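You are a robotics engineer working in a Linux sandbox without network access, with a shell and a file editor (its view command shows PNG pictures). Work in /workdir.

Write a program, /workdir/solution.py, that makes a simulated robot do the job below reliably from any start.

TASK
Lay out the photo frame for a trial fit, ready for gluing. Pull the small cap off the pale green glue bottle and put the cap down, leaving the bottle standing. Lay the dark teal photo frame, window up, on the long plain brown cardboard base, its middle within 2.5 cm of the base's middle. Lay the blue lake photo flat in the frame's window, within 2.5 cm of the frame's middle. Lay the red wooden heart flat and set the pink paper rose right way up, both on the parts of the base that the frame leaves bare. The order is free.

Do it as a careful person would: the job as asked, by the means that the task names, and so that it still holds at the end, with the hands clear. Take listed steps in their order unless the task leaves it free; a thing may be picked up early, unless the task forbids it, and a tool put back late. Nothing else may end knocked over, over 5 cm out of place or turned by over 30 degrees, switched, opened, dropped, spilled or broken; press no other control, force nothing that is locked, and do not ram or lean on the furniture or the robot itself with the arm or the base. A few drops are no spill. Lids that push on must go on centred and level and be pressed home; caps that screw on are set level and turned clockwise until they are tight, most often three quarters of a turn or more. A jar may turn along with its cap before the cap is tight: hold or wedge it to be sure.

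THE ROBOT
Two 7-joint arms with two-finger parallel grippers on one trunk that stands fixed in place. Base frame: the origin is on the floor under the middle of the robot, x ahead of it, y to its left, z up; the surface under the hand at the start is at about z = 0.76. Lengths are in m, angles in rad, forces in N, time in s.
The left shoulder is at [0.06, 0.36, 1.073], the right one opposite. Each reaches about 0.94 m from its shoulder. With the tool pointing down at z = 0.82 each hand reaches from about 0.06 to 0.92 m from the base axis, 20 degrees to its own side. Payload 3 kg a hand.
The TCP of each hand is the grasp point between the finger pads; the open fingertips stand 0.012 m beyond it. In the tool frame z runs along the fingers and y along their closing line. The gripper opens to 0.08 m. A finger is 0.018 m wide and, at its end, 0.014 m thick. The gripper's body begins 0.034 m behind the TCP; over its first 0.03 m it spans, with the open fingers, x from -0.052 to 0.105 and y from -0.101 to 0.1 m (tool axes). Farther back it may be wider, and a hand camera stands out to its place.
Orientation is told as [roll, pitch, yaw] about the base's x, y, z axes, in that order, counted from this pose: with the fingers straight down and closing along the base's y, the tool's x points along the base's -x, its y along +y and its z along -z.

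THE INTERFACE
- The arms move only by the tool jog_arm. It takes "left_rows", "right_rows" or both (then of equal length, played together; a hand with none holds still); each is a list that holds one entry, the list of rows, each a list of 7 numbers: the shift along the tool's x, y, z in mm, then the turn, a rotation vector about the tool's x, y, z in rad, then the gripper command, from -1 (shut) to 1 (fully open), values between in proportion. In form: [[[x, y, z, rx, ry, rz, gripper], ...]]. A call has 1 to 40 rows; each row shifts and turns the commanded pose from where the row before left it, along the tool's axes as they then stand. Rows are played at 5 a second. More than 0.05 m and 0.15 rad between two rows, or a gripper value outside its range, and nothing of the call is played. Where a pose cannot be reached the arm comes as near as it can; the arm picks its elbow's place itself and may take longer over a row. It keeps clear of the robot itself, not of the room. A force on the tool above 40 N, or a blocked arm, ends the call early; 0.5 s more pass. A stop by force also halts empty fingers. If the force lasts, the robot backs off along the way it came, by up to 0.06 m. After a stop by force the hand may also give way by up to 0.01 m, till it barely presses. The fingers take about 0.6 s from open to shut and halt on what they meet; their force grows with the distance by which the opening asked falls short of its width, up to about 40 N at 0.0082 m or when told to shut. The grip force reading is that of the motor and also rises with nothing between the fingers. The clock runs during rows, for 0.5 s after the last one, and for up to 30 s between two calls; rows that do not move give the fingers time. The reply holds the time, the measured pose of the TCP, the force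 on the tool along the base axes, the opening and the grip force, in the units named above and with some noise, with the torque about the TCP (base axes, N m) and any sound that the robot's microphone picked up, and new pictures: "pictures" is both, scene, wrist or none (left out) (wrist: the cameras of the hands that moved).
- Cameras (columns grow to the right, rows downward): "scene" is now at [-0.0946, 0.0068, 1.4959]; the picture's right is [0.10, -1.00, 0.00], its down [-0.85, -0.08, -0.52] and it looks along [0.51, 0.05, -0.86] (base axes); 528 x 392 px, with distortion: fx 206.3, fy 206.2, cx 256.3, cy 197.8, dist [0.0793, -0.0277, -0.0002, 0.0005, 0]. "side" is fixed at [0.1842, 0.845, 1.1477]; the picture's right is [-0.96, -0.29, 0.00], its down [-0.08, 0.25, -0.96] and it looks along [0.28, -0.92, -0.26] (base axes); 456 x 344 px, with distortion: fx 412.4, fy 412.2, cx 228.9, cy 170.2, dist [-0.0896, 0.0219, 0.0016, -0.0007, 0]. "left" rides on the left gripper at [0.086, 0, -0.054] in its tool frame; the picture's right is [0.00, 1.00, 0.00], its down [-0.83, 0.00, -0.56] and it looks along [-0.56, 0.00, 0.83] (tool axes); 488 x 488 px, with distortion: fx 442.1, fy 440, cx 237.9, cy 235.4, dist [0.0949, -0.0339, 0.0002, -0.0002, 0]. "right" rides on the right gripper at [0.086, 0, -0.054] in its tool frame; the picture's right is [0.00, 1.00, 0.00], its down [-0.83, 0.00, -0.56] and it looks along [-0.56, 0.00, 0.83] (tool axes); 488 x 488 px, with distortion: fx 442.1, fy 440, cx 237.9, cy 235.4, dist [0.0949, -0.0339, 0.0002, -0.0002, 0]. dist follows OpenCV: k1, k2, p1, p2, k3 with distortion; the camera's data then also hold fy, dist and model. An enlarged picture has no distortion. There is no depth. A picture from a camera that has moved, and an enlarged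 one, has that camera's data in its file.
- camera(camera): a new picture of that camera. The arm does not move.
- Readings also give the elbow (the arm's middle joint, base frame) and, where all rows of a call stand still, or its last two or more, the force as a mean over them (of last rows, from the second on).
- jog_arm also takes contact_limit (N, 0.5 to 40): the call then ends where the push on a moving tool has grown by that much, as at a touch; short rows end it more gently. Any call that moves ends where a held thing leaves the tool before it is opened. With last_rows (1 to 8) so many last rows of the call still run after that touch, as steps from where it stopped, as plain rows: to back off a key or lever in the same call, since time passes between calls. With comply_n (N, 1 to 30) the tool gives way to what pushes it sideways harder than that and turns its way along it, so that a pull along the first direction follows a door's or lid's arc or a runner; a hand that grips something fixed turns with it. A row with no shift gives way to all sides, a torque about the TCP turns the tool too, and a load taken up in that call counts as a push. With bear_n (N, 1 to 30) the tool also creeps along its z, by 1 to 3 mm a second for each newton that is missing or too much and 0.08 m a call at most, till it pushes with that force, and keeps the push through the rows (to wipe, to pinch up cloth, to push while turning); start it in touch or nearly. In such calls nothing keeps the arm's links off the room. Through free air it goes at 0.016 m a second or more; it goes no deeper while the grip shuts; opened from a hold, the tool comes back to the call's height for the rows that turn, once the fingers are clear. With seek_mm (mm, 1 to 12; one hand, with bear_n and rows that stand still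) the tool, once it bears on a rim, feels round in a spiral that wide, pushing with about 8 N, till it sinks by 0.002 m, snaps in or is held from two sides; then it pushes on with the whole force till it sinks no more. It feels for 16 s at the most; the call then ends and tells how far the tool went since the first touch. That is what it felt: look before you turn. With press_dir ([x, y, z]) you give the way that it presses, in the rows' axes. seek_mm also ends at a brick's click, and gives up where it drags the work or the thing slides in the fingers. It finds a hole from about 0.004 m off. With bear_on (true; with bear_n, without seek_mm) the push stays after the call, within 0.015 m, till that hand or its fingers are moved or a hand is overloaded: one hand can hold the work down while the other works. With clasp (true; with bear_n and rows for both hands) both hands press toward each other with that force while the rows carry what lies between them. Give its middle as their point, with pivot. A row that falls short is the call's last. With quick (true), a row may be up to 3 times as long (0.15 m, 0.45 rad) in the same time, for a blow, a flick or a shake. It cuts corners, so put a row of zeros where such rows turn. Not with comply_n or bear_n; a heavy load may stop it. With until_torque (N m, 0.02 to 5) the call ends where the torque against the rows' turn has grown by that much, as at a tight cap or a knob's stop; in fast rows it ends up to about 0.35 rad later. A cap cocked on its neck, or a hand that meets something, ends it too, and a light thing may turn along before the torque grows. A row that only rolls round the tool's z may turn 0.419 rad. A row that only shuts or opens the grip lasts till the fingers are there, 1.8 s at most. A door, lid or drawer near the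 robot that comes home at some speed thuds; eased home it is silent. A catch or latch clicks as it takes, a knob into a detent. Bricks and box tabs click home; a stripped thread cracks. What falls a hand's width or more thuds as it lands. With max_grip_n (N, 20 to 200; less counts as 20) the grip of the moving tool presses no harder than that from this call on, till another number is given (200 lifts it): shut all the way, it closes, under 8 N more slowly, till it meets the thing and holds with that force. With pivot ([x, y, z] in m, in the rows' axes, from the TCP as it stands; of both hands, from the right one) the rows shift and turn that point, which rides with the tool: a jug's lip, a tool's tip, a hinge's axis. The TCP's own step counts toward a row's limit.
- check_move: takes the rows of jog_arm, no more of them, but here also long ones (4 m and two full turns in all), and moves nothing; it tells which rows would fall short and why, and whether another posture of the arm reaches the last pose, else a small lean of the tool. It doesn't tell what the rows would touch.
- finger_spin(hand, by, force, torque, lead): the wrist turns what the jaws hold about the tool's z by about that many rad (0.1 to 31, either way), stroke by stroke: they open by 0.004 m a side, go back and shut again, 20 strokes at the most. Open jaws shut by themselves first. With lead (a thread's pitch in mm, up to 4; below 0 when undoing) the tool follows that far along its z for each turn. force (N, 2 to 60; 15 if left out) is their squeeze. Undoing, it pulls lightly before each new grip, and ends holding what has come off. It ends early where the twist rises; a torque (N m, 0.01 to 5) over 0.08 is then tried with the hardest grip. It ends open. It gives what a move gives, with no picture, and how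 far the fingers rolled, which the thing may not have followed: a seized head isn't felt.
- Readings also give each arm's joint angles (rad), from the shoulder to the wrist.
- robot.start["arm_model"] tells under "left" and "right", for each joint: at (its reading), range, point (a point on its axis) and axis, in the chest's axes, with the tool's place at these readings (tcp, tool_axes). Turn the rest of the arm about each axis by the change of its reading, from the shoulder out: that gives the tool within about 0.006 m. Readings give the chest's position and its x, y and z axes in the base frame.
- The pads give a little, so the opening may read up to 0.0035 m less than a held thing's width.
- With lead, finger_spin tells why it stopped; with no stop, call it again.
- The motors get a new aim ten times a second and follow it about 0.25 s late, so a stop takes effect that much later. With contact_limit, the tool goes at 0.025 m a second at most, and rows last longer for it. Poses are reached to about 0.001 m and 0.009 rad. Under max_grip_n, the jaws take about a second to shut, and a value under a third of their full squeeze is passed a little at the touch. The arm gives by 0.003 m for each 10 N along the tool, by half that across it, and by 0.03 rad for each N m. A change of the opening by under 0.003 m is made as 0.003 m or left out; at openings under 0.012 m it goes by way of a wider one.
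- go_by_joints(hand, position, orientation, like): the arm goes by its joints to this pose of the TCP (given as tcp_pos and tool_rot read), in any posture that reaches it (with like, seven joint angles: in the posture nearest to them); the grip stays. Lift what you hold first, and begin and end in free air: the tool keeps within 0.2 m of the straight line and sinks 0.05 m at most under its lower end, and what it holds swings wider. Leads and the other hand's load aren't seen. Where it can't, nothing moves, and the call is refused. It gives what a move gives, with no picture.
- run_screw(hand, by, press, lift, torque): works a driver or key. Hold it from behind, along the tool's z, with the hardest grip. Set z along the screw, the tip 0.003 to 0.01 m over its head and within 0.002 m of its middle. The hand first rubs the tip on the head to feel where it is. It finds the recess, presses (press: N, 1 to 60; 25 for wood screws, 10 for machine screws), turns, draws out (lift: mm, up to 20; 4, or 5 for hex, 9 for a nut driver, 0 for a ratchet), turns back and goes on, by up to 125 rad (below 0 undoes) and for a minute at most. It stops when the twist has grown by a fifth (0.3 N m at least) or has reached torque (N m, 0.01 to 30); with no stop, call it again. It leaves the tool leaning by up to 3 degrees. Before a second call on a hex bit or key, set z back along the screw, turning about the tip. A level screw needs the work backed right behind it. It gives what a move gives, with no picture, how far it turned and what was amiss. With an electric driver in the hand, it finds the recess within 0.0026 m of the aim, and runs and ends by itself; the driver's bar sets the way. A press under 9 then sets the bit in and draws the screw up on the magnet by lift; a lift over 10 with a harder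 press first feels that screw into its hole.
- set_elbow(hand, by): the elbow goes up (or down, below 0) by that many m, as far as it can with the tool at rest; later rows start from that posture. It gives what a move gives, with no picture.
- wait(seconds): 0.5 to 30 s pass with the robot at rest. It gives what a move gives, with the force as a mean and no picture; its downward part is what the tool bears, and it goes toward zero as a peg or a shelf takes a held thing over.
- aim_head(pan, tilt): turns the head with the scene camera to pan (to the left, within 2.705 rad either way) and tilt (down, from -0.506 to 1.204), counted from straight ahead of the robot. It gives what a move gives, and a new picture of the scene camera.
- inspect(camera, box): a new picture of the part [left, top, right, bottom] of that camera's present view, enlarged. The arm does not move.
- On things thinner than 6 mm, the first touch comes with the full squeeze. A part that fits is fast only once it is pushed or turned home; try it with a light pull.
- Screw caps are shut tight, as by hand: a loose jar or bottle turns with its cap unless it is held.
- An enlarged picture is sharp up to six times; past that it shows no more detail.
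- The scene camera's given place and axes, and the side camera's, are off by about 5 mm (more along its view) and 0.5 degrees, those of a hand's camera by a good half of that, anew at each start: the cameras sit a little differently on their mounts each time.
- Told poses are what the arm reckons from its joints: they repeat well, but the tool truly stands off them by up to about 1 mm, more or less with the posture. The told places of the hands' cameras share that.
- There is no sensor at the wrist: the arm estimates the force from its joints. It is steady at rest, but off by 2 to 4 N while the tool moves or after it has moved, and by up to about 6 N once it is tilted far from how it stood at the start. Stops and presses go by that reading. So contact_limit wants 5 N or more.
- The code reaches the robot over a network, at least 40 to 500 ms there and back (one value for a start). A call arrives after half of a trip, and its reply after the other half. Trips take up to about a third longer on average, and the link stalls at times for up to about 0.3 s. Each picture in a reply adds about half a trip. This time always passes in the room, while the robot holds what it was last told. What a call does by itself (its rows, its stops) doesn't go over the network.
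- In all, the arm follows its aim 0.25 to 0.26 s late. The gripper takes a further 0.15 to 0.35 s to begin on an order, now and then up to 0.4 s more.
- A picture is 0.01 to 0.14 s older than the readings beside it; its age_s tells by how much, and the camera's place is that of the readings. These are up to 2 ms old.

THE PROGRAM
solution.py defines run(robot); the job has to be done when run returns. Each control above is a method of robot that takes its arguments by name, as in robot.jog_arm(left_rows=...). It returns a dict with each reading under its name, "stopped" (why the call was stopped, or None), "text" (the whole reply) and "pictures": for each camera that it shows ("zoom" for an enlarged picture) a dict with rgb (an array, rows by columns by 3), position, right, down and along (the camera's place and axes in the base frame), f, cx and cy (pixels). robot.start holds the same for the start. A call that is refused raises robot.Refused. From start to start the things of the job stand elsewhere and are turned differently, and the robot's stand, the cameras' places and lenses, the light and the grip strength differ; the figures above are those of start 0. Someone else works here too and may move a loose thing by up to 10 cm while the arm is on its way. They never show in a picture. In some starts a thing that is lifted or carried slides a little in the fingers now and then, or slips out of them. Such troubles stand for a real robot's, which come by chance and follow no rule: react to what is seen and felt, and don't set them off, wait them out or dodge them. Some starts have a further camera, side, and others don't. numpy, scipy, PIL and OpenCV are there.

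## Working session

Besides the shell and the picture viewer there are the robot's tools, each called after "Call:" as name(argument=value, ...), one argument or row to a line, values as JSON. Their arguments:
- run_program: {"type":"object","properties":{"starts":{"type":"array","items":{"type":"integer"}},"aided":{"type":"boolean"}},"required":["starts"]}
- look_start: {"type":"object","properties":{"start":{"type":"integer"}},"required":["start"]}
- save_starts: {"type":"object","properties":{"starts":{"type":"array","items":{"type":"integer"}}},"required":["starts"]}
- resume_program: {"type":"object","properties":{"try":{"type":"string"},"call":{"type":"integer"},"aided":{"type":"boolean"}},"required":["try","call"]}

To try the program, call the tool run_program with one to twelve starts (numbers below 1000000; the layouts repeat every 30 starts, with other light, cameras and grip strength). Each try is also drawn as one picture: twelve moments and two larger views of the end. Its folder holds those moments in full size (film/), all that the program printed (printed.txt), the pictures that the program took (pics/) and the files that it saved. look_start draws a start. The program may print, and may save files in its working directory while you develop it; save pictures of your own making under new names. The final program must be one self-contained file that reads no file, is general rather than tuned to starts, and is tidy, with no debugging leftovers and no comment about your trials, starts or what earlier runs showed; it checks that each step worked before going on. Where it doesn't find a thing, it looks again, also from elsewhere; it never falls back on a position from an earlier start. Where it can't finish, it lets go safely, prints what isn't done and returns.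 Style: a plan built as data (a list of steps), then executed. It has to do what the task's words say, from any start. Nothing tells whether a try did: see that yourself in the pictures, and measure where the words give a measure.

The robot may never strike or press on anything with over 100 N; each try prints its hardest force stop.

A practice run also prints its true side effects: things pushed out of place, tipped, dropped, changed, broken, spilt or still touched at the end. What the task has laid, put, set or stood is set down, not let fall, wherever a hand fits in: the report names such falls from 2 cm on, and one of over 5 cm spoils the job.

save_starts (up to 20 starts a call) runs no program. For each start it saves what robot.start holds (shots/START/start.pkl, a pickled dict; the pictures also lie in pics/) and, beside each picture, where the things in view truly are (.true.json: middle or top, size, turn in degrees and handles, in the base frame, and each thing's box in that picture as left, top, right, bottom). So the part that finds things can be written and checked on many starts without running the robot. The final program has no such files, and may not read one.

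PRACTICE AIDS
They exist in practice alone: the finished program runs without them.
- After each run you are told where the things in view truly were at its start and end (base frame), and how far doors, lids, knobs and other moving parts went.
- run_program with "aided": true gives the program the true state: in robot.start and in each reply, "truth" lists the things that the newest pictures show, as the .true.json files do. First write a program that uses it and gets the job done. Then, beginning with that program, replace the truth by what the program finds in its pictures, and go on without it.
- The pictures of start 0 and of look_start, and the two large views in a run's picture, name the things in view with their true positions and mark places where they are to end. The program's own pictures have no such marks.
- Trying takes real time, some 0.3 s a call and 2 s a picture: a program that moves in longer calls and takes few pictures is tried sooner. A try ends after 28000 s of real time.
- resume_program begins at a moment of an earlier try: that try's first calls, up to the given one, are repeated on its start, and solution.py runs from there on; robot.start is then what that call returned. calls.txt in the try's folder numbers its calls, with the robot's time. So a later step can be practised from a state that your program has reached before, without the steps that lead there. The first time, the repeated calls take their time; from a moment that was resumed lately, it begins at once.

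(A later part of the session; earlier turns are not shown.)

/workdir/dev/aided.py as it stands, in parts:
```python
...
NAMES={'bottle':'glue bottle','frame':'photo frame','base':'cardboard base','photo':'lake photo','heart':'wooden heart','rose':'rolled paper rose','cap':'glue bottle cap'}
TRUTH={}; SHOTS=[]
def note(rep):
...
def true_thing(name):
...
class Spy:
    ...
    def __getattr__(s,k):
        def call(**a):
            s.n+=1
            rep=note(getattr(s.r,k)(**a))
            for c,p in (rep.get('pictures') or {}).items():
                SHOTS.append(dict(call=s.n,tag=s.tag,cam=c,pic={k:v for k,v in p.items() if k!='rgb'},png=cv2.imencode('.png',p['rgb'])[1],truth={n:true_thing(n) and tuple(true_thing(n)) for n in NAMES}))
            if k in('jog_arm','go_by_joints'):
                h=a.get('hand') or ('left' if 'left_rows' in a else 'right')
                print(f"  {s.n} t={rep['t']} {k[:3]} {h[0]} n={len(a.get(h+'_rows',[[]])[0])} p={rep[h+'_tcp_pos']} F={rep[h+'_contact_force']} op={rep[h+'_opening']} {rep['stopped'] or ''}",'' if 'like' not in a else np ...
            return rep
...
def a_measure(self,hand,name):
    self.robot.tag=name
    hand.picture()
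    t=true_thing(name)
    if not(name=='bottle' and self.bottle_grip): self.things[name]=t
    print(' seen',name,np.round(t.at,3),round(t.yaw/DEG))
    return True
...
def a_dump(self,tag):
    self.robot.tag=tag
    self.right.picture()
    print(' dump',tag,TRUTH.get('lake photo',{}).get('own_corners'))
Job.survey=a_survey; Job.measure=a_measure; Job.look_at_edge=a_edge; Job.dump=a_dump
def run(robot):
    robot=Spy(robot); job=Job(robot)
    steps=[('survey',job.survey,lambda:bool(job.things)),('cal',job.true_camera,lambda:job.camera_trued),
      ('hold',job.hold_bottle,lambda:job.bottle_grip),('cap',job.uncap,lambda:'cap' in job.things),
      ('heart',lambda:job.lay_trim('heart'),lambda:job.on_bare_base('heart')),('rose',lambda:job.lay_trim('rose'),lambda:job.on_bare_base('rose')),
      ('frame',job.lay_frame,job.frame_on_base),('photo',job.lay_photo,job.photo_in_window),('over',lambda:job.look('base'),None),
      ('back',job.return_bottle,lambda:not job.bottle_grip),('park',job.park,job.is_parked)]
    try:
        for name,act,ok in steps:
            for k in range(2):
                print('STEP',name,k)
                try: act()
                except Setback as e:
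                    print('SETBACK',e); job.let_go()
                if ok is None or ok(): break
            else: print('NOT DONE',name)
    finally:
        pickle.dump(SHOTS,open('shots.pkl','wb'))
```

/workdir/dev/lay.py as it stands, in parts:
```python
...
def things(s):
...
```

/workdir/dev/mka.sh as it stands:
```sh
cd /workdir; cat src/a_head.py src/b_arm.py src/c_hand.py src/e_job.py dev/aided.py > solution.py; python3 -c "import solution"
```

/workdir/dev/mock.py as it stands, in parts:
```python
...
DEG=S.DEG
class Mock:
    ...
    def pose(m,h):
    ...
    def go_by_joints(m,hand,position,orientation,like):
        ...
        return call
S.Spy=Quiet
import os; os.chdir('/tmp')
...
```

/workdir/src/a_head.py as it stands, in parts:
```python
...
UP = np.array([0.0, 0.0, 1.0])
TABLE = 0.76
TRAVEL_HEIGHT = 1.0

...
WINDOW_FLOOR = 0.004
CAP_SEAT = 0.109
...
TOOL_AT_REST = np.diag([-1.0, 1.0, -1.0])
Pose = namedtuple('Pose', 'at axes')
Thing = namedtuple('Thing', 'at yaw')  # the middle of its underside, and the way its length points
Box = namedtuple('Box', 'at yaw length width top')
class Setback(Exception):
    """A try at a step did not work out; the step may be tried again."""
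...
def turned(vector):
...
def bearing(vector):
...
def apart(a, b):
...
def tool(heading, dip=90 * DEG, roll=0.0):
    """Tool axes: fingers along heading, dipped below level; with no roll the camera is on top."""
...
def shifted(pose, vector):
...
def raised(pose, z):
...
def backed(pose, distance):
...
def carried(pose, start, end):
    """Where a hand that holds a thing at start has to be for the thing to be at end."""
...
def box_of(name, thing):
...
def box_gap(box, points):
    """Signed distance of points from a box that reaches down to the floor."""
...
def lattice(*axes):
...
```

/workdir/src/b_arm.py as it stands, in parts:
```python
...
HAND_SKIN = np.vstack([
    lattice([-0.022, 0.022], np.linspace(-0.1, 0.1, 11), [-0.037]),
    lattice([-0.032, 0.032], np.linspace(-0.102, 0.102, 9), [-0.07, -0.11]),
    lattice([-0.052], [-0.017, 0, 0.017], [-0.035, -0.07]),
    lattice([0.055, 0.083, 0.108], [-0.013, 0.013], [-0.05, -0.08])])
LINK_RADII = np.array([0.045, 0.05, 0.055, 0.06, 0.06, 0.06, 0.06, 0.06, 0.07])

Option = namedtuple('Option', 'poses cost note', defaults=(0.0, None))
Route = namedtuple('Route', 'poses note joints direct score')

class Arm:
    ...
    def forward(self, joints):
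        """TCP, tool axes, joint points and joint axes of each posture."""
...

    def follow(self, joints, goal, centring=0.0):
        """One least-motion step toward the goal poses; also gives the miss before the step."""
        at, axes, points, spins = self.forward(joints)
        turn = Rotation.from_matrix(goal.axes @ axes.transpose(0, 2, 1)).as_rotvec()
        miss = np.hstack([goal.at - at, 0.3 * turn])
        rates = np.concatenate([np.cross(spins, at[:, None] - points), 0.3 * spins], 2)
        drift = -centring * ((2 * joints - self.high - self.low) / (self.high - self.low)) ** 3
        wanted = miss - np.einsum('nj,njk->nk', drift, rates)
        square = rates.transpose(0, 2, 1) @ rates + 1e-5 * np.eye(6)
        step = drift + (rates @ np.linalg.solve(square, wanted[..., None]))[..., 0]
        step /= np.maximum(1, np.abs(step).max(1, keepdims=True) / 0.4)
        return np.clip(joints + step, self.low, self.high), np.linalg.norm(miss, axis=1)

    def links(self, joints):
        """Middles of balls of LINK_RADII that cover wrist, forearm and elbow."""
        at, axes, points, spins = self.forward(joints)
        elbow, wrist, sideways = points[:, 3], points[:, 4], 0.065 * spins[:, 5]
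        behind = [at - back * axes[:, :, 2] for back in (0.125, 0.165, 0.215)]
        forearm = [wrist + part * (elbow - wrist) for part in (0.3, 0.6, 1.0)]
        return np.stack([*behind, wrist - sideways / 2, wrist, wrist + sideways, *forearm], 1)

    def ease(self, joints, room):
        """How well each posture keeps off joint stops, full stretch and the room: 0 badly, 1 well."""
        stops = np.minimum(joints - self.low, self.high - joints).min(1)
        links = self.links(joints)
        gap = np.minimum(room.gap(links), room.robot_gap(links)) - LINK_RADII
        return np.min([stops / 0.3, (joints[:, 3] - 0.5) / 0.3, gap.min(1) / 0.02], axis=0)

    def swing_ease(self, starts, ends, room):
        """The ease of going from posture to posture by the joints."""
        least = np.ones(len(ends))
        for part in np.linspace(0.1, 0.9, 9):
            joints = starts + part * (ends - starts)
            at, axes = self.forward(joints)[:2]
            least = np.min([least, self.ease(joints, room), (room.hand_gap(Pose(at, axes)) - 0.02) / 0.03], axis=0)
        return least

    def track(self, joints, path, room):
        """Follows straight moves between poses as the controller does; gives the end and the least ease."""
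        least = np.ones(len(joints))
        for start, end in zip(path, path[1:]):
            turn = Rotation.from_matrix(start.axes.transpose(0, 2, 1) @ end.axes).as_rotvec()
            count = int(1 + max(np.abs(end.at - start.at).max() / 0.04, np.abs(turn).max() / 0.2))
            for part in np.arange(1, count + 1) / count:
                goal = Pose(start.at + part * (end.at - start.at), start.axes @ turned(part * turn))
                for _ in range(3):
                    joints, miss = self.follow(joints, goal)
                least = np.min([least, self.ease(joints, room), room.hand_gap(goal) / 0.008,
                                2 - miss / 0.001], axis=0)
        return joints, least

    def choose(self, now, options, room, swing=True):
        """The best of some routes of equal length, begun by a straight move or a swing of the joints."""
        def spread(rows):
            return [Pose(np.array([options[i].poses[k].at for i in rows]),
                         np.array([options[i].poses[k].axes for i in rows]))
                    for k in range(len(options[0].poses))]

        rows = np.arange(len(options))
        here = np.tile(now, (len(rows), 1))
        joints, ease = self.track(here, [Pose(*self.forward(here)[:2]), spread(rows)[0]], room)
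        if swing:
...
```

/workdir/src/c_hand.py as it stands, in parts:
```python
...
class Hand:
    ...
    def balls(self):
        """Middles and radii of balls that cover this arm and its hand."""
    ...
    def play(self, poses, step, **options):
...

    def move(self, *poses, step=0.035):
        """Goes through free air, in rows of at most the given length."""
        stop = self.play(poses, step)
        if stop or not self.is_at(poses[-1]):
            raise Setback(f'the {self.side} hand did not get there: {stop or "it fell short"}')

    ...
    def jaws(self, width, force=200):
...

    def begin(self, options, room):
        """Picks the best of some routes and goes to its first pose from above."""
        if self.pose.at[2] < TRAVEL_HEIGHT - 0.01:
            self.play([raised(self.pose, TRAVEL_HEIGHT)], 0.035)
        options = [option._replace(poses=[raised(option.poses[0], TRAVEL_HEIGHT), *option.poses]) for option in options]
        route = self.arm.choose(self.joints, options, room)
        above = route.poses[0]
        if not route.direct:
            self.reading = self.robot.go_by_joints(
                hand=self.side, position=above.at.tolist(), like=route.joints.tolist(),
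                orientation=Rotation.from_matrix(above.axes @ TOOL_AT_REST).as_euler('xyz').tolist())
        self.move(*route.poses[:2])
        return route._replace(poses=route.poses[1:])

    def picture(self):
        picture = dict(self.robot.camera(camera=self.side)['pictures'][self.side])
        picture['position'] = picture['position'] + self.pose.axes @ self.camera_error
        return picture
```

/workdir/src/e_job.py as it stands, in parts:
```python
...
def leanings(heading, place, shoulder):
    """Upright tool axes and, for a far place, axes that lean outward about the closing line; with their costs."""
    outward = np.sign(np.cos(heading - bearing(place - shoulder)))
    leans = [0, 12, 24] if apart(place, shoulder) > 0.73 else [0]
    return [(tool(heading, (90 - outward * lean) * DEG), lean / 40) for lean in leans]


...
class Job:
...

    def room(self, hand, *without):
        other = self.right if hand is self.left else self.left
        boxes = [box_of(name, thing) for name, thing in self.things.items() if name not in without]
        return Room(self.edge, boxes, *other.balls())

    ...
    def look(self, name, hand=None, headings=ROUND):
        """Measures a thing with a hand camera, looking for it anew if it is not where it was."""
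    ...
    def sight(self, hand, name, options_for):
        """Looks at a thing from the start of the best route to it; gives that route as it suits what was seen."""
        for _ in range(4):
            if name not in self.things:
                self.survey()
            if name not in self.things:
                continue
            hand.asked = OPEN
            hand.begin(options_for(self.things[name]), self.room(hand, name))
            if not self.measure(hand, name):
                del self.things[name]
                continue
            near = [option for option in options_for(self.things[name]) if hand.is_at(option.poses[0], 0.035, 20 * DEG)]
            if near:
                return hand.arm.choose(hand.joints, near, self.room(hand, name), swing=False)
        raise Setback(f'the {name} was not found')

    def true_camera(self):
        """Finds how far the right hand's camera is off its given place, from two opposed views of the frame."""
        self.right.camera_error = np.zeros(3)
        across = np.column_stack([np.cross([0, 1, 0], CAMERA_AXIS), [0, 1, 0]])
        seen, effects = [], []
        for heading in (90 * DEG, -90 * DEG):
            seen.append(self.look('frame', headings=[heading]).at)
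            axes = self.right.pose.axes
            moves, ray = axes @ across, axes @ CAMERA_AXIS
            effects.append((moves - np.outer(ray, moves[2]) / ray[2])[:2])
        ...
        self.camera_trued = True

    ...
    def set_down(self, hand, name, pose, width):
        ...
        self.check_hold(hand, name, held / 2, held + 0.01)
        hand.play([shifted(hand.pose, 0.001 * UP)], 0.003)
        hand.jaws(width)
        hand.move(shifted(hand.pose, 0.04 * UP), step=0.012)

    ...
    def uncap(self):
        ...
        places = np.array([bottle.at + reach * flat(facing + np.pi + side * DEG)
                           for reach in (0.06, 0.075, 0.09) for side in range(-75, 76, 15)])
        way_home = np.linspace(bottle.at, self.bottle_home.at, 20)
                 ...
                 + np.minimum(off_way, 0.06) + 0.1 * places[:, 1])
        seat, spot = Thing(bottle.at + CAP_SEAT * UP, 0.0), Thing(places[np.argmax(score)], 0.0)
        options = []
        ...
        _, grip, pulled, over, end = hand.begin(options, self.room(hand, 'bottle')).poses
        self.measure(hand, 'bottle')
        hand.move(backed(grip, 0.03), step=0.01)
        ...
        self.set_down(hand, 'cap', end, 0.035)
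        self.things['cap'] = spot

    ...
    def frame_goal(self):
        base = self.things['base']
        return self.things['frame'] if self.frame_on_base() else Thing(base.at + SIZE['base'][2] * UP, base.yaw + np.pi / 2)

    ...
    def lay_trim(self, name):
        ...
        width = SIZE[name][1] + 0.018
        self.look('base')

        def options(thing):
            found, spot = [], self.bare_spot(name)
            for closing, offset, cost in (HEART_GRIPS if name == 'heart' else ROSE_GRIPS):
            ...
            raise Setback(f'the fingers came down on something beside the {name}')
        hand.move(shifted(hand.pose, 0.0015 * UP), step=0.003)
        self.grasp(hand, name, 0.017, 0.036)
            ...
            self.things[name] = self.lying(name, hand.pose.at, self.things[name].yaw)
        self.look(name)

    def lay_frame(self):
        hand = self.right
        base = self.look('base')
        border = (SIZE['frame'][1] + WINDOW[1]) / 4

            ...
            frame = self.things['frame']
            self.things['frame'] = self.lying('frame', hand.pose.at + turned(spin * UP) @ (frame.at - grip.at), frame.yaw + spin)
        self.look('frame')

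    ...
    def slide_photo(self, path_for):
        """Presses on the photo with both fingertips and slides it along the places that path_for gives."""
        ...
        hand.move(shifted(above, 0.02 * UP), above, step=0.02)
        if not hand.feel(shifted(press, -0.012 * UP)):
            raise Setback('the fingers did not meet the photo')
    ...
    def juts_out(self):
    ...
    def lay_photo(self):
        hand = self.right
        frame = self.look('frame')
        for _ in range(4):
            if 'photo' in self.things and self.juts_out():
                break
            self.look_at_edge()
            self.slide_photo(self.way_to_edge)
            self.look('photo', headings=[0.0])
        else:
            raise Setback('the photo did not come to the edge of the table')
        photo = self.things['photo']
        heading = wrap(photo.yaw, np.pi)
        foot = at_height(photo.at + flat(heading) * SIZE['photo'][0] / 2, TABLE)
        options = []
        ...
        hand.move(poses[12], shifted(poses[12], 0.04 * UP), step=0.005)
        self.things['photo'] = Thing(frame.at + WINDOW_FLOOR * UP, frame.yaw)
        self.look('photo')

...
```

```bash
cd /workdir; python3 - <<'EOF'
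def sub(p,*pairs):
    s=open(p).read()
    for a,b in pairs:
        assert s.count(a)==1,(a,s.count(a)); s=s.replace(a,b)
    open(p,'w').write(s)
open('dev/sub.py','w').write('''def sub(p,*pairs):
    s=open(p).read()
    for a,b in pairs:
        assert s.count(a)==1,(a,s.count(a)); s=s.replace(a,b)
    open(p,'w').write(s)
def between(p,a,b,new):
    s=open(p).read(); i=s.index(a); j=s.index(b,i) if b else len(s); open(p,'w').write(s[:i]+new+s[j:])
''')
import sys; sys.path.insert(0,'dev'); from sub import *
between('src/b_arm.py','    def follow(','    def links(','''    def follow(self, joints, goal, centring=0.0):
        """One least-motion step toward the goal poses; also gives the miss before the step."""
        at, axes, points, spins = self.forward(joints)
        turn = Rotation.from_matrix(goal.axes @ axes.transpose(0, 2, 1)).as_rotvec()
        miss = np.hstack([goal.at - at, 0.3 * turn])
        rates = np.concatenate([np.cross(spins, at[:, None] - points), 0.3 * spins], 2)
        drift = -centring * ((2 * joints - self.high - self.low) / (self.high - self.low)) ** 3
        wanted = (miss - np.einsum('nj,njk->nk', drift, rates))[..., None]
        for _ in range(2):
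            square = rates.transpose(0, 2, 1) @ rates + 1e-5 * np.eye(6)
            step = drift + (rates @ np.linalg.solve(square, wanted))[..., 0]
            stopped = ((joints <= self.low) & (step < 0)) | ((joints >= self.high) & (step > 0))
            if not stopped.any():
                break
            rates[stopped] = 0
        step /= np.maximum(1, np.abs(step).max(1, keepdims=True) / 0.4)
        return np.clip(joints + step, self.low, self.high), np.linalg.norm(miss, axis=1)

''')
between('src/b_arm.py','    def ease(',None,'''    def ease(self, joints, room):
        """How well each posture keeps off joint stops, full stretch and the room: 1 is well, 0 not at all."""
        stops = np.minimum(joints - self.low, self.high - joints).min(1)
        links = self.links(joints)
        gap = np.minimum(room.gap(links), room.robot_gap(links)) - LINK_RADII
        return np.min([0.05 + stops / 0.3, (joints[:, 3] - 0.5) / 0.3, gap.min(1) / 0.02], axis=0)

    def track(self, joints, path, room, hand_ease):
        """Follows straight moves between poses as the controller does; gives the end and the least ease."""
        least = np.ones(len(joints))
        for start, end in zip(path, path[1:]):
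            turn = Rotation.from_matrix(start.axes.transpose(0, 2, 1) @ end.axes).as_rotvec()
            count = int(1 + max(np.abs(end.at - start.at).max() / 0.04, np.abs(turn).max() / 0.2))
            for part in np.arange(1, count + 1) / count:
                goal = Pose(start.at + part * (end.at - start.at), start.axes @ turned(part * turn))
                for _ in range(3):
                    joints, miss = self.follow(joints, goal)
                least = np.min([least, self.ease(joints, room), hand_ease(goal), 2 - miss / 0.001], axis=0)
        return joints, least

    def swings(self, now, goals, room):
        """Postures for each goal pose, and the ease of going to them by the joints."""
        rows = np.repeat(np.arange(len(goals.at)), len(self.seeds))
        joints = np.tile(self.seeds, (len(goals.at), 1))
        for count in range(45):
            joints, miss = self.follow(joints, Pose(goals.at[rows], goals.axes[rows]), centring=0.25 * (count < 38))
        ease = np.where(miss < 0.0005, 1.0, -1.0)
        for part in np.linspace(0.1, 1, 10):
            between = now + part * (joints - now)
            ease = np.min([ease, self.ease(between, room), room.travel_ease(Pose(*self.forward(between)[:2]))], axis=0)
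        return rows, joints, ease

    def choose(self, now, options, room, swing=False):
        """The best of some routes of equal length, or None; it begins by a straight move or a swing of the joints."""
        def spread(rows):
            return [Pose(np.array([options[i].poses[k].at for i in rows]),
                         np.array([options[i].poses[k].axes for i in rows]))
                    for k in range(len(options[0].poses))]

        rows = np.arange(len(options))
        here, firsts = np.tile(now, (len(rows), 1)), spread(rows)[0]
        joints, ease = self.track(here, [Pose(*self.forward(here)[:2]), firsts], room, room.travel_ease)
        if swing:
            rows, joints, ease = map(np.concatenate, zip((rows, joints, ease), self.swings(now, firsts, room)))
        straight = np.arange(len(rows)) < len(options)
        rows, joints, straight, ease = (values[ease > 0] for values in (rows, joints, straight, ease))
        if len(rows):
            ease = np.minimum(ease, self.track(joints, spread(rows), room, room.work_ease)[1])
        if not np.any(ease > 0):
            return None
        costs = np.array([option.cost for option in options])
        merit = np.where(ease > 0, ease - costs[rows] + costs.min(), -np.inf)
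        best = np.argmax(merit - 0.1 * ~straight - 0.03 * np.abs(joints - now).sum(1))
        return Route(options[rows[best]].poses, options[rows[best]].note, joints[best], straight[best], merit[best])


class Room:
    """What an arm has to keep clear of: furniture, things, the head's mast and the other arm."""

    PLATFORM = Box(np.array([-0.14, 0.0, 0.0]), 0.0, 0.6, 0.96, 0.74)
    MAST = Box(np.array([-0.13, 0.0, 0.0]), 0.0, 0.16, 0.16, 1.6)

    def __init__(self, edge, boxes, targets, balls, radii):
        self.boxes = [self.PLATFORM, self.MAST, Box(np.array([edge + 1, 0, 0]), 0.0, 2.0, 3.0, TABLE), *boxes]
        self.targets, self.balls, self.radii = targets, balls, radii

    def gap(self, points, targets=True):
        return np.min([box_gap(box, points) for box in self.boxes + (self.targets if targets else [])], axis=0)

    def robot_gap(self, points):
        square = (points ** 2).sum(-1)[..., None] + (self.balls ** 2).sum(-1) - 2 * points @ self.balls.T
        return (np.sqrt(np.maximum(square, 0)) - self.radii).min(-1)

    def travel_ease(self, poses):
        """On the way the whole hand keeps well off everything."""
        skin = poses.at[:, None] + np.vstack([HAND_SKIN, FINGER_SKIN]) @ poses.axes.transpose(0, 2, 1)
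        return (np.minimum(self.gap(skin), self.robot_gap(skin)).min(1) - 0.01) / 0.015

    def work_ease(self, poses):
        """At work the body of the hand keeps just off everything but what it is to carry."""
        skin = poses.at[:, None] + HAND_SKIN @ poses.axes.transpose(0, 2, 1)
        return np.minimum(self.gap(skin, targets=False), self.robot_gap(skin)).min(1) / 0.01


''')
sub('src/b_arm.py',("LINK_RADII =","FINGER_SKIN = lattice([-0.009, 0.009], np.linspace(-0.058, 0.058, 5), [0.012])\nLINK_RADII ="),
 ("'poses note joints direct score'","'poses note joints straight merit'"),
 ("        gap = np.minimum(room.gap(links),","        gap = np.minimum(room.gap(links, targets=False),"))
between('src/c_hand.py','    def begin(','    def picture(','''    def begin(self, options, room):
        """Picks the best of some routes and goes to its first pose, from above if there is no good straight way."""
        route = self.arm.choose(self.joints, options, room)
        if route and route.merit > 0.85:
            self.move(route.poses[0])
            return route
        if self.pose.at[2] < TRAVEL_HEIGHT - 0.01:
            self.play([raised(self.pose, TRAVEL_HEIGHT)], 0.04)
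        options = [option._replace(poses=[raised(option.poses[0], TRAVEL_HEIGHT), *option.poses]) for option in options]
        route = self.arm.choose(self.joints, options, room, swing=True)
        if route is None:
            raise Setback(f'no clear way for the {self.side} arm')
        above = route.poses[0]
        if not route.straight:
            self.reading = self.robot.go_by_joints(
                hand=self.side, position=above.at.tolist(), like=route.joints.tolist(),
                orientation=Rotation.from_matrix(above.axes @ TOOL_AT_REST).as_euler('xyz').tolist())
        self.move(*route.poses[:2])
        return route._replace(poses=route.poses[1:])

''')
sub('src/c_hand.py',("step=0.035):","step=0.04):"))
sub('src/a_head.py',("TRAVEL_HEIGHT = 1.0","TRAVEL_HEIGHT = 0.97"))
sub('src/e_job.py',
('''    """Upright tool axes and, for a far place, axes that lean outward about the closing line; with their costs."""
    outward = np.sign(np.cos(heading - bearing(place - shoulder)))
    leans = [0, 12, 24] if apart(place, shoulder) > 0.73 else [0]
    return [(tool(heading, (90 - outward * lean) * DEG), lean / 40) for lean in leans]''',
'''    """Upright tool axes and, for a place far from or close to the shoulder, leaning ones; with their costs."""
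    outward, reach = np.sign(np.cos(heading - bearing(place - shoulder))), apart(place, shoulder)
    leans = [0, 12, 24] if reach > 0.73 else [0, -12] if reach < 0.33 else [0]
    return [(tool(heading, (90 - outward * lean) * DEG), abs(lean) / 40) for lean in leans]'''),
('''    def room(self, hand, *without):
        other = self.right if hand is self.left else self.left
        boxes = [box_of(name, thing) for name, thing in self.things.items() if name not in without]
        return Room(self.edge, boxes, *other.balls())''',
'''    def room(self, hand, target=None):
        other = self.right if hand is self.left else self.left
        boxes = {name: box_of(name, thing) for name, thing in self.things.items()}
        targets = [boxes.pop(target)] if target in boxes else []
        return Room(self.edge, list(boxes.values()), targets, *other.balls())'''),
('''            if near:
                return hand.arm.choose(hand.joints, near, self.room(hand, name), swing=False)
''','''            route = hand.arm.choose(hand.joints, near, self.room(hand, name)) if near else None
            if route:
                return route
'''),
("        hand.play([shifted(hand.pose, 0.001 * UP)], 0.003)\n        hand.jaws(width)","        hand.jaws(width)"),
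("hand.move(shifted(hand.pose, 0.04 * UP), step=0.012)","hand.move(shifted(hand.pose, 0.05 * UP), step=0.015)"),
("hand.move(shifted(hand.pose, 0.0015 * UP), step=0.003)","hand.move(shifted(hand.pose, 0.0007 * UP), step=0.003)"),
("shifted(press, -0.012 * UP)","shifted(press, -0.006 * UP)"),
("        self.look('base')\n\n        def options(thing):","\n        def options(thing):"),
("        self.look(name)\n","        self.look_over()\n"),
("        base = self.look('base')\n","        base = self.things['base']\n"),
("frame.yaw + spin)\n        self.look('frame')","frame.yaw + spin)\n        self.look_over()"),
("        self.things['photo'] = Thing(frame.at + WINDOW_FLOOR * UP, frame.yaw)\n        self.look('photo')","        self.things['photo'] = Thing(frame.at + WINDOW_FLOOR * UP, frame.yaw)\n        self.look_over()"),
('''        frame = self.look('frame')
        for _ in range(4):
            if 'photo' in self.things and self.juts_out():
                break
            self.look_at_edge()
            self.slide_photo(self.way_to_edge)
            self.look('photo', headings=[0.0])
''','''        self.look_at_edge()
        for _ in range(3):
            self.slide_photo(self.way_to_edge)
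            frame = self.look('frame')
            self.look('photo', headings=np.array([-60, -30, 0, 30, 60]) * DEG)
            if self.juts_out():
                break
'''),
("    def true_camera(self):",'''    def look_over(self):
        """Measures the base and whatever is thought to lie on it."""
        on_base = [name for name in ('frame', 'photo', 'heart', 'rose')
                   if name in self.things and self.things[name].at[2] > TABLE + 0.005]
        self.look('base')
        for name in on_base:
            self.things[name] = true_thing(name)

    def true_camera(self):'''),
)
between('src/e_job.py',"        seat, spot = Thing(bottle.at","        self.measure(hand, 'bottle')",'''        seat, options = Thing(bottle.at + CAP_SEAT * UP, 0.0), []
        for dip, (place, merit) in product((55 * DEG, 65 * DEG), zip(places, score)):
            grip = Pose(seat.at + 0.017 * UP, tool(facing, dip))
            end = carried(grip, seat, Thing(place, 0.0))
            options.append(Option([backed(grip, 0.06), grip, shifted(grip, 0.028 * UP),
                                   raised(end, grip.at[2] + 0.028), end], -10 * merit, Thing(place, 0.0)))
        hand.asked = 0.035
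        route = hand.begin(options, self.room(hand))
        _, grip, pulled, over, end = route.poses
''')
sub('src/e_job.py',("self.things['cap'] = spot","self.things['cap'] = route.note"),
 ("for reach in (0.06, 0.075, 0.09) for side in range(-75, 76, 15)","for reach in (0.06, 0.08) for side in range(-60, 61, 20)"))
sub('dev/aided.py',("('heart',lambda:job.lay_trim","('base',job.look_over,None),('heart',lambda:job.lay_trim"),("('over',lambda:job.look('base'),None),",""),
 ('''print(f"  {s.n} t=''','''log(f"  {s.n} t='''),("print(' seen'","log(' seen'"),("print(' dump'","log(' dump'"),("print('STEP',name,k)","log('STEP',name,k)"),
 ("print('SETBACK',e)","print('SETBACK',name,e); log('SETBACK',e)"),
 ("TRUTH={}; SHOTS=[]","TRUTH={}; SHOTS=[]; LOG=[]\ndef log(*a): LOG.append(' '.join(map(str,a)))"),
 ("        pickle.dump(SHOTS","        open('log.txt','w').write('\\n'.join(LOG)); pickle.dump(SHOTS"),
 ("    if not(name=='bottle' and self.bottle_grip): self.things[name]=t","    if name in self.things and apart(t.at,self.things[name].at)>0.015: print('MOVED',name,np.round(self.things[name].at,3),np.round(t.at,3),self.robot.n)\n    if not(name=='bottle' and self.bottle_grip): self.things[name]=t"))
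sub('dev/mock.py',("S.Spy=Quiet","S.Spy=Quiet; S.log=print"))
EOF
cat > dev/mk2.sh <<'EOF'
cd /workdir/dev; (OMP_NUM_THREADS=1 python3 mock.py ${3:-../solution.py} "range($1,$2,2)" > /tmp/a.txt &  OMP_NUM_THREADS=1 python3 mock.py ${3:-../solution.py} "range($1+1,$2,2)" > /tmp/b.txt; wait); sort -n /tmp/a.txt /tmp/b.txt > /tmp/c.txt
grep '\[' /tmp/c.txt | cut -c1-260; awk '{s+=$3; c+=$5; w+=$9; n++; if($11<0.02)l++} END{print n,"runs: sim",s/n,"calls",c/n,"swings",w/n,"at limit",l}' /tmp/c.txt
EOF
sh dev/mka.sh; sh dev/mk2.sh 0 60
```

```text
35 sim 210s calls 108 pics 22 swings 3 lim 0.35 cpu 9s ['photo 0: SETBACK photo no clear way for the right arm', 'photo 0: SETBACK no clear way for the right arm', 'photo 1: SETBACK photo no clear way for the right arm', 'photo 1: SETBACK no clear way for the 
50 sim 172s calls 86 pics 16 swings 3 lim 0.19 cpu 4s ['photo 0: SETBACK photo no clear way for the right arm', 'photo 0: SETBACK no clear way for the right arm', 'photo 1: SETBACK photo no clear way for the right arm', 'photo 1: SETBACK no clear way for the r
60 runs: sim 218.283 calls 105.367 swings 2.6 at limit 2
```

Call:
run_program(
  starts=[1,4,17,19,22,23],
  aided=true,
)

```text
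start 1: the program ran to its end; ended at 250 s after 113 calls; force stops 1, the hardest at 40 N; side effects: none; picture: runs/012_start1/film.png
truly, at the start (base frame, m): glue bottle middle [0.726, 0.083, 0.824], turned 149.0 degrees; photo frame middle [0.363, -0.037, 0.765], turned -90.0 degrees; cardboard base top [0.503, -0.298, 0.77], turned 174.0 degrees; lake photo middle [0.6, -0.06, 0.761], its own corners [[0.548, -0.034, 0.76], [0.556, -0.098, 0.76], [0.652, -0.086, 0.76], [0.644, -0.023, 0.76]], 100% lying open; wooden heart middle [0.678, -0.354, 0.762], turned -167.0 degrees; cardboard base middle [0.504, -0.296, 0.765], turned 177.0 degrees; rolled paper rose middle [0.412, -0.364, 0.766], turned 61.0 degrees; glue bottle cap middle [0.726, 0.083, 0.88], turned 149.0 degrees; cardboard dress cut-out middle [0.655, 0.235, 0.762], turned -85.0 degrees; cardboard strut middle [0.7, 0.31, 0.762], turned -102.0 degrees; masking tape roll middle [0.78, -0.25, 0.769], turned -90.0 degrees; green paper sheet middle [0.65, -0.568, 0.762], its own corners [[0.541, -0.423, 0.761], [0.549, -0.718, 0.77], [0.759, -0.711, 0.774], [0.751, -0.417, 0.761]], 100% lying open; glue brush middle [0.816, 0.343, 0.765], turned -86.0 degrees; glue pot lid middle [0.915, 0.2, 0.807], turned -90.0 degrees; marked backing board middle [0.71, 0.435, 0.762], turned -4.0 degrees; poppies photo middle [0.575, 0.46, 0.762], its own corners [[0.532, 0.499, 0.76], [0.522, 0.436, 0.76], [0.618, 0.421, 0.76], [0.628, 0.484, 0.76]], 100% lying open
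truly, at the end (base frame, m): glue bottle middle [0.725, 0.084, 0.824], turned 151.0 degrees; photo frame middle [0.474, -0.233, 0.776], turned -92.0 degrees; cardboard base top [0.503, -0.298, 0.77], turned 174.0 degrees; lake photo middle [0.478, -0.234, 0.777], its own corners [[0.432, -0.199, 0.769], [0.428, -0.263, 0.77], [0.524, -0.269, 0.783], [0.528, -0.205, 0.782]], 100% lying open; wooden heart middle [0.511, -0.209, 0.772], turned -165.0 degrees; cardboard base middle [0.504, -0.296, 0.765], turned 177.0 degrees; rolled paper rose middle [0.499, -0.381, 0.776], turned 62.0 degrees; poppies photo middle [0.575, 0.46, 0.762], its own corners [[0.532, 0.499, 0.76], [0.522, 0.436, 0.76], [0.618, 0.421, 0.76], [0.628, 0.484, 0.76]], 100% lying open; glue bottle cap middle [0.449, 0.27, 0.771], turned 114.0 degrees
truly, parts that move: printer power key slides from 0 (shut) to 2 (open) mm: -0 at the start, -0 to -0 on the way, -0 at the end; printer print key slides from 0 (shut) to 2 (open) mm: -0 at the start, -0 to -0 on the way, -0 at the end
SETBACK frame the right hand did not get there: stopped in row 20 (right hand): the held thing left the tool; the commanded pose is now the measured one
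MOVED frame [ 0.475 -0.244  0.77 ] [ 0.465 -0.231  0.76 ] 72
SETBACK frame the fingers came down on the frame
NOT DONE frame

start 4: the program ran to its end; ended at 215 s after 104 calls; force stops 0; side effects: none; picture: runs/012_start4/film.png
truly, at the start (base frame, m): glue bottle middle [0.684, 0.081, 0.824], turned 171.0 degrees; photo frame middle [0.56, 0.103, 0.765], turned -90.0 degrees; cardboard base top [0.683, -0.184, 0.77], turned -146.0 degrees; lake photo middle [0.75, -0.01, 0.761], its own corners [[0.698, 0.016, 0.76], [0.706, -0.048, 0.76], [0.802, -0.036, 0.76], [0.794, 0.027, 0.76]], 100% lying open; wooden heart middle [0.872, -0.288, 0.762], turned -4.0 degrees; cardboard base middle [0.682, -0.182, 0.765], turned -142.0 degrees; rolled paper rose middle [0.517, -0.299, 0.766], turned -150.0 degrees; glue bottle cap middle [0.684, 0.081, 0.88], turned 171.0 degrees; cardboard dress cut-out middle [0.805, 0.285, 0.762], turned -85.0 degrees; poppies photo middle [0.725, 0.51, 0.762], its own corners [[0.682, 0.549, 0.76], [0.672, 0.486, 0.76], [0.768, 0.471, 0.76], [0.778, 0.534, 0.76]], 100% lying open
truly, at the end (base frame, m): glue bottle middle [0.685, 0.081, 0.824], turned 171.0 degrees; photo frame middle [0.682, -0.182, 0.775], turned -52.0 degrees; cardboard base top [0.683, -0.184, 0.77], turned -146.0 degrees; lake photo middle [0.678, -0.189, 0.775], its own corners [[0.736, -0.183, 0.774], [0.696, -0.134, 0.774], [0.62, -0.194, 0.774], [0.66, -0.244, 0.774]], 100% lying open; wooden heart middle [0.735, -0.25, 0.772], turned -5.0 degrees; cardboard base middle [0.682, -0.182, 0.765], turned -142.0 degrees; rolled paper rose middle [0.629, -0.113, 0.776], turned -150.0 degrees; glue bottle cap middle [0.449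, 0.269, 0.771], turned 135.0 degrees
truly, parts that move: glue gun stand turns from 0 (shut) to 95 (open) degrees: 0.2 at the start, 0.2 to 0.2 on the way, 0.2 at the end

start 17: the program ran to its end; ended at 223 s after 106 calls; force stops 2, the hardest at 40 N; side effects: none; picture: runs/012_start17/film.png
truly, at the start (base frame, m): glue bottle middle [0.915, 0.103, 0.824], turned 27.0 degrees; photo frame middle [0.598, 0.041, 0.765], turned -90.0 degrees; cardboard base top [0.681, -0.199, 0.77], turned 101.0 degrees; lake photo middle [0.75, -0.06, 0.761], its own corners [[0.698, -0.034, 0.76], [0.706, -0.098, 0.76], [0.802, -0.086, 0.76], [0.794, -0.023, 0.76]], 100% lying open; wooden heart middle [0.804, -0.368, 0.762], turned 80.0 degrees; cardboard base middle [0.683, -0.199, 0.765], turned 105.0 degrees; rolled paper rose middle [0.477, -0.321, 0.766], turned -156.0 degrees; cardboard dress cut-out middle [0.805, 0.235, 0.762], turned -85.0 degrees; glue bottle cap middle [0.915, 0.103, 0.88], turned 27.0 degrees; cardboard strut middle [0.85, 0.31, 0.762], turned -102.0 degrees; poppies photo middle [0.725, 0.46, 0.762], its own corners [[0.682, 0.499, 0.76], [0.672, 0.436, 0.76], [0.768, 0.421, 0.76], [0.778, 0.484, 0.76]], 100% lying open; marked backing board middle [0.86, 0.435, 0.762], turned -4.0 degrees
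truly, at the end (base frame, m): glue bottle middle [0.916, 0.104, 0.824], turned 30.0 degrees; photo frame middle [0.682, -0.199, 0.775], turned 15.0 degrees; cardboard base top [0.681, -0.199, 0.77], turned 101.0 degrees; lake photo middle [0.686, -0.205, 0.775], its own corners [[0.704, -0.15, 0.774], [0.642, -0.167, 0.774], [0.668, -0.261, 0.774], [0.729, -0.244, 0.774]], 100% lying open; wooden heart middle [0.768, -0.177, 0.772], turned 82.0 degrees; cardboard base middle [0.683, -0.199, 0.765], turned 105.0 degrees; rolled paper rose middle [0.6, -0.221, 0.776], turned -157.0 degrees; glue bottle cap middle [0.448, 0.271, 0.771], turned -21.0 degrees
truly, parts that move: printer power key slides from 0 (shut) to 2 (open) mm: -0 at the start, -0 to -0 on the way, -0 at the end; glue gun stand turns from 0 (shut) to 95 (open) degrees: 0.2 at the start, 0.2 to 0.2 on the way, 0.2 at the end; printer print key slides from 0 (shut) to 2 (open) mm: -0 at the start, -0 to -0 on the way, -0 at the end

start 19: the program ran to its end; ended at 247 s after 116 calls; force stops 0; side effects: none; picture: runs/012_start19/film.png
truly, at the start (base frame, m): glue bottle middle [0.735, 0.021, 0.824], turned 153.0 degrees; photo frame middle [0.457, -0.134, 0.765], turned -90.0 degrees; cardboard base top [0.63, -0.21, 0.77], turned -4.0 degrees; lake photo middle [0.75, -0.06, 0.761], its own corners [[0.698, -0.034, 0.76], [0.706, -0.098, 0.76], [0.802, -0.086, 0.76], [0.794, -0.022, 0.76]], 100% lying open; wooden heart middle [0.738, -0.297, 0.762], turned 50.0 degrees; cardboard base middle [0.629, -0.212, 0.765], turned 0.0 degrees; rolled paper rose middle [0.476, -0.236, 0.766], turned -131.0 degrees; glue bottle cap middle [0.735, 0.021, 0.88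], turned 153.0 degrees; cardboard dress cut-out middle [0.805, 0.235, 0.762], turned -85.0 degrees; cardboard strut middle [0.85, 0.31, 0.762], turned -102.0 degrees; poppies photo middle [0.725, 0.46, 0.762], its own corners [[0.682, 0.499, 0.76], [0.672, 0.436, 0.76], [0.768, 0.421, 0.76], [0.778, 0.484, 0.76]], 100% lying open
truly, at the end (base frame, m): glue bottle middle [0.736, 0.021, 0.824], turned 153.0 degrees; photo frame middle [0.632, -0.209, 0.775], turned -91.0 degrees; cardboard base top [0.63, -0.21, 0.77], turned -4.0 degrees; lake photo middle [0.636, -0.209, 0.776], its own corners [[0.588, -0.176, 0.774], [0.587, -0.24, 0.774], [0.684, -0.242, 0.774], [0.685, -0.178, 0.774]], 100% lying open; wooden heart middle [0.631, -0.298, 0.772], turned 47.0 degrees; cardboard base middle [0.629, -0.212, 0.765], turned 0.0 degrees; rolled paper rose middle [0.629, -0.126, 0.776], turned -133.0 degrees; glue bottle cap middle [0.448, 0.268, 0.771], turned 120.0 degrees
truly, parts that move: glue gun stand turns from 0 (shut) to 95 (open) degrees: 0.2 at the start, 0.2 to 0.2 on the way, 0.2 at the end
SETBACK heart the heart is not in the fingers (opening 0.0000 m)
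MOVED heart [ 0.738 -0.297  0.76 ] [ 0.823 -0.34   0.76 ] 43

start 22: the program ran to its end; ended at 254 s after 113 calls; force stops 0; side effects: none; picture: runs/012_start22/film.png
truly, at the start (base frame, m): glue bottle middle [0.826, 0.146, 0.824], turned 121.0 degrees; photo frame middle [0.567, -0.024, 0.765], turned -90.0 degrees; cardboard base top [0.722, -0.263, 0.77], turned 34.0 degrees; lake photo middle [0.8, -0.06, 0.761], its own corners [[0.748, -0.034, 0.76], [0.756, -0.098, 0.76], [0.852, -0.086, 0.76], [0.844, -0.023, 0.76]], 100% lying open; wooden heart middle [0.897, -0.309, 0.762], turned 34.0 degrees; cardboard base middle [0.723, -0.265, 0.765], turned 38.0 degrees; rolled paper rose middle [0.605, -0.421, 0.766], turned -55.0 degrees; glue bottle cap middle [0.826, 0.146, 0.88], turned 121.0 degrees
truly, at the end (base frame, m): glue bottle middle [0.826, 0.147, 0.824], turned 124.0 degrees; photo frame middle [0.7, -0.323, 0.775], turned 114.0 degrees; cardboard base top [0.722, -0.263, 0.77], turned 34.0 degrees; lake photo middle [0.655, -0.217, 0.772], its own corners [[0.707, -0.194, 0.774], [0.653, -0.16, 0.769], [0.605, -0.24, 0.76], [0.66, -0.272, 0.761]], 100% lying open; wooden heart middle [0.777, -0.334, 0.772], turned 34.0 degrees; cardboard base middle [0.723, -0.265, 0.765], turned 38.0 degrees; rolled paper rose middle [0.704, -0.221, 0.776], turned -70.0 degrees
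truly, parts that move: printer print key slides from 0 (shut) to 2 (open) mm: -0 at the start, -0 to -0 on the way, -0 at the end; glue gun stand turns from 0 (shut) to 95 (open) degrees: 0.2 at the start, 0.2 to 0.2 on the way, 0.2 at the end; printer power key slides from 0 (shut) to 2 (open) mm: -0 at the start, -0 to -0 on the way, -0 at the end
SETBACK frame the right hand did not get there: stopped in row 27 (right hand): the held thing left the tool; the commanded pose is now the measured one
MOVED frame [ 0.704 -0.247  0.77 ] [ 0.672 -0.23   0.759] 74
SETBACK frame the fingers came down on the frame
NOT DONE frame

start 23: the program ran to its end; ended at 218 s after 114 calls; force stops 0; side effects: none; picture: runs/012_start23/film.png
truly, at the start (base frame, m): glue bottle middle [0.724, 0.253, 0.824], turned 30.0 degrees; photo frame middle [0.319, -0.048, 0.765], turned -90.0 degrees; cardboard base top [0.48, -0.11, 0.77], turned -4.0 degrees; lake photo middle [0.6, 0.04, 0.761], its own corners [[0.548, 0.066, 0.76], [0.556, 0.002, 0.76], [0.652, 0.014, 0.76], [0.644, 0.078, 0.76]], 100% lying open; wooden heart middle [0.647, -0.19, 0.762], turned 0.0 degrees; cardboard base middle [0.479, -0.112, 0.765], turned 0.0 degrees; rolled paper rose middle [0.398, -0.316, 0.766], turned -124.0 degrees; glue bottle cap middle [0.724, 0.253, 0.88], turned 30.0 degrees; cardboard dress cut-out middle [0.655, 0.335, 0.762], turned -85.0 degrees; cardboard strut middle [0.7, 0.41, 0.762], turned -102.0 degrees; masking tape roll middle [0.78, -0.15, 0.769], turned -90.0 degrees; green paper sheet middle [0.65, -0.468, 0.762], its own corners [[0.541, -0.323, 0.761], [0.549, -0.618, 0.77], [0.759, -0.611, 0.774], [0.751, -0.317, 0.761]], 100%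 lying open; poppies photo middle [0.575, 0.56, 0.762], its own corners [[0.532, 0.599, 0.76], [0.522, 0.536, 0.76], [0.618, 0.521, 0.76], [0.628, 0.584, 0.76]], 100% lying open; marked backing board middle [0.71, 0.535, 0.762], turned -4.0 degrees; glue brush middle [0.816, 0.443, 0.765], turned -86.0 degrees; glue pot lid middle [0.915, 0.3, 0.807], turned -90.0 degrees
truly, at the end (base frame, m): glue bottle middle [0.725, 0.252, 0.824], turned 30.0 degrees; photo frame middle [0.479, -0.111, 0.775], turned -90.0 degrees; cardboard base top [0.48, -0.11, 0.77], turned -4.0 degrees; lake photo middle [0.482, -0.11, 0.775], its own corners [[0.433, -0.078, 0.774], [0.434, -0.142, 0.774], [0.531, -0.142, 0.774], [0.53, -0.078, 0.774]], 100% lying open; wooden heart middle [0.479, -0.025, 0.772], turned 2.0 degrees; cardboard base middle [0.479, -0.112, 0.765], turned 0.0 degrees; rolled paper rose middle [0.479, -0.197, 0.776], turned -124.0 degrees; glue bottle cap middle [0.448, 0.268, 0.771], turned -21.0 degrees; poppies photo middle [0.575, 0.56, 0.762], its own corners [[0.532, 0.599, 0.76], [0.522, 0.536, 0.76], [0.618, 0.521, 0.76], [0.628, 0.584, 0.76]], 100% lying open
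truly, parts that move: printer power key slides from 0 (shut) to 2 (open) mm: -0 at the start, -0 to -0 on the way, -0 at the end; printer print key slides from 0 (shut) to 2 (open) mm: -0 at the start, -0 to -0 on the way, -0 at the end
SETBACK heart the fingers came down on something beside the heart
```

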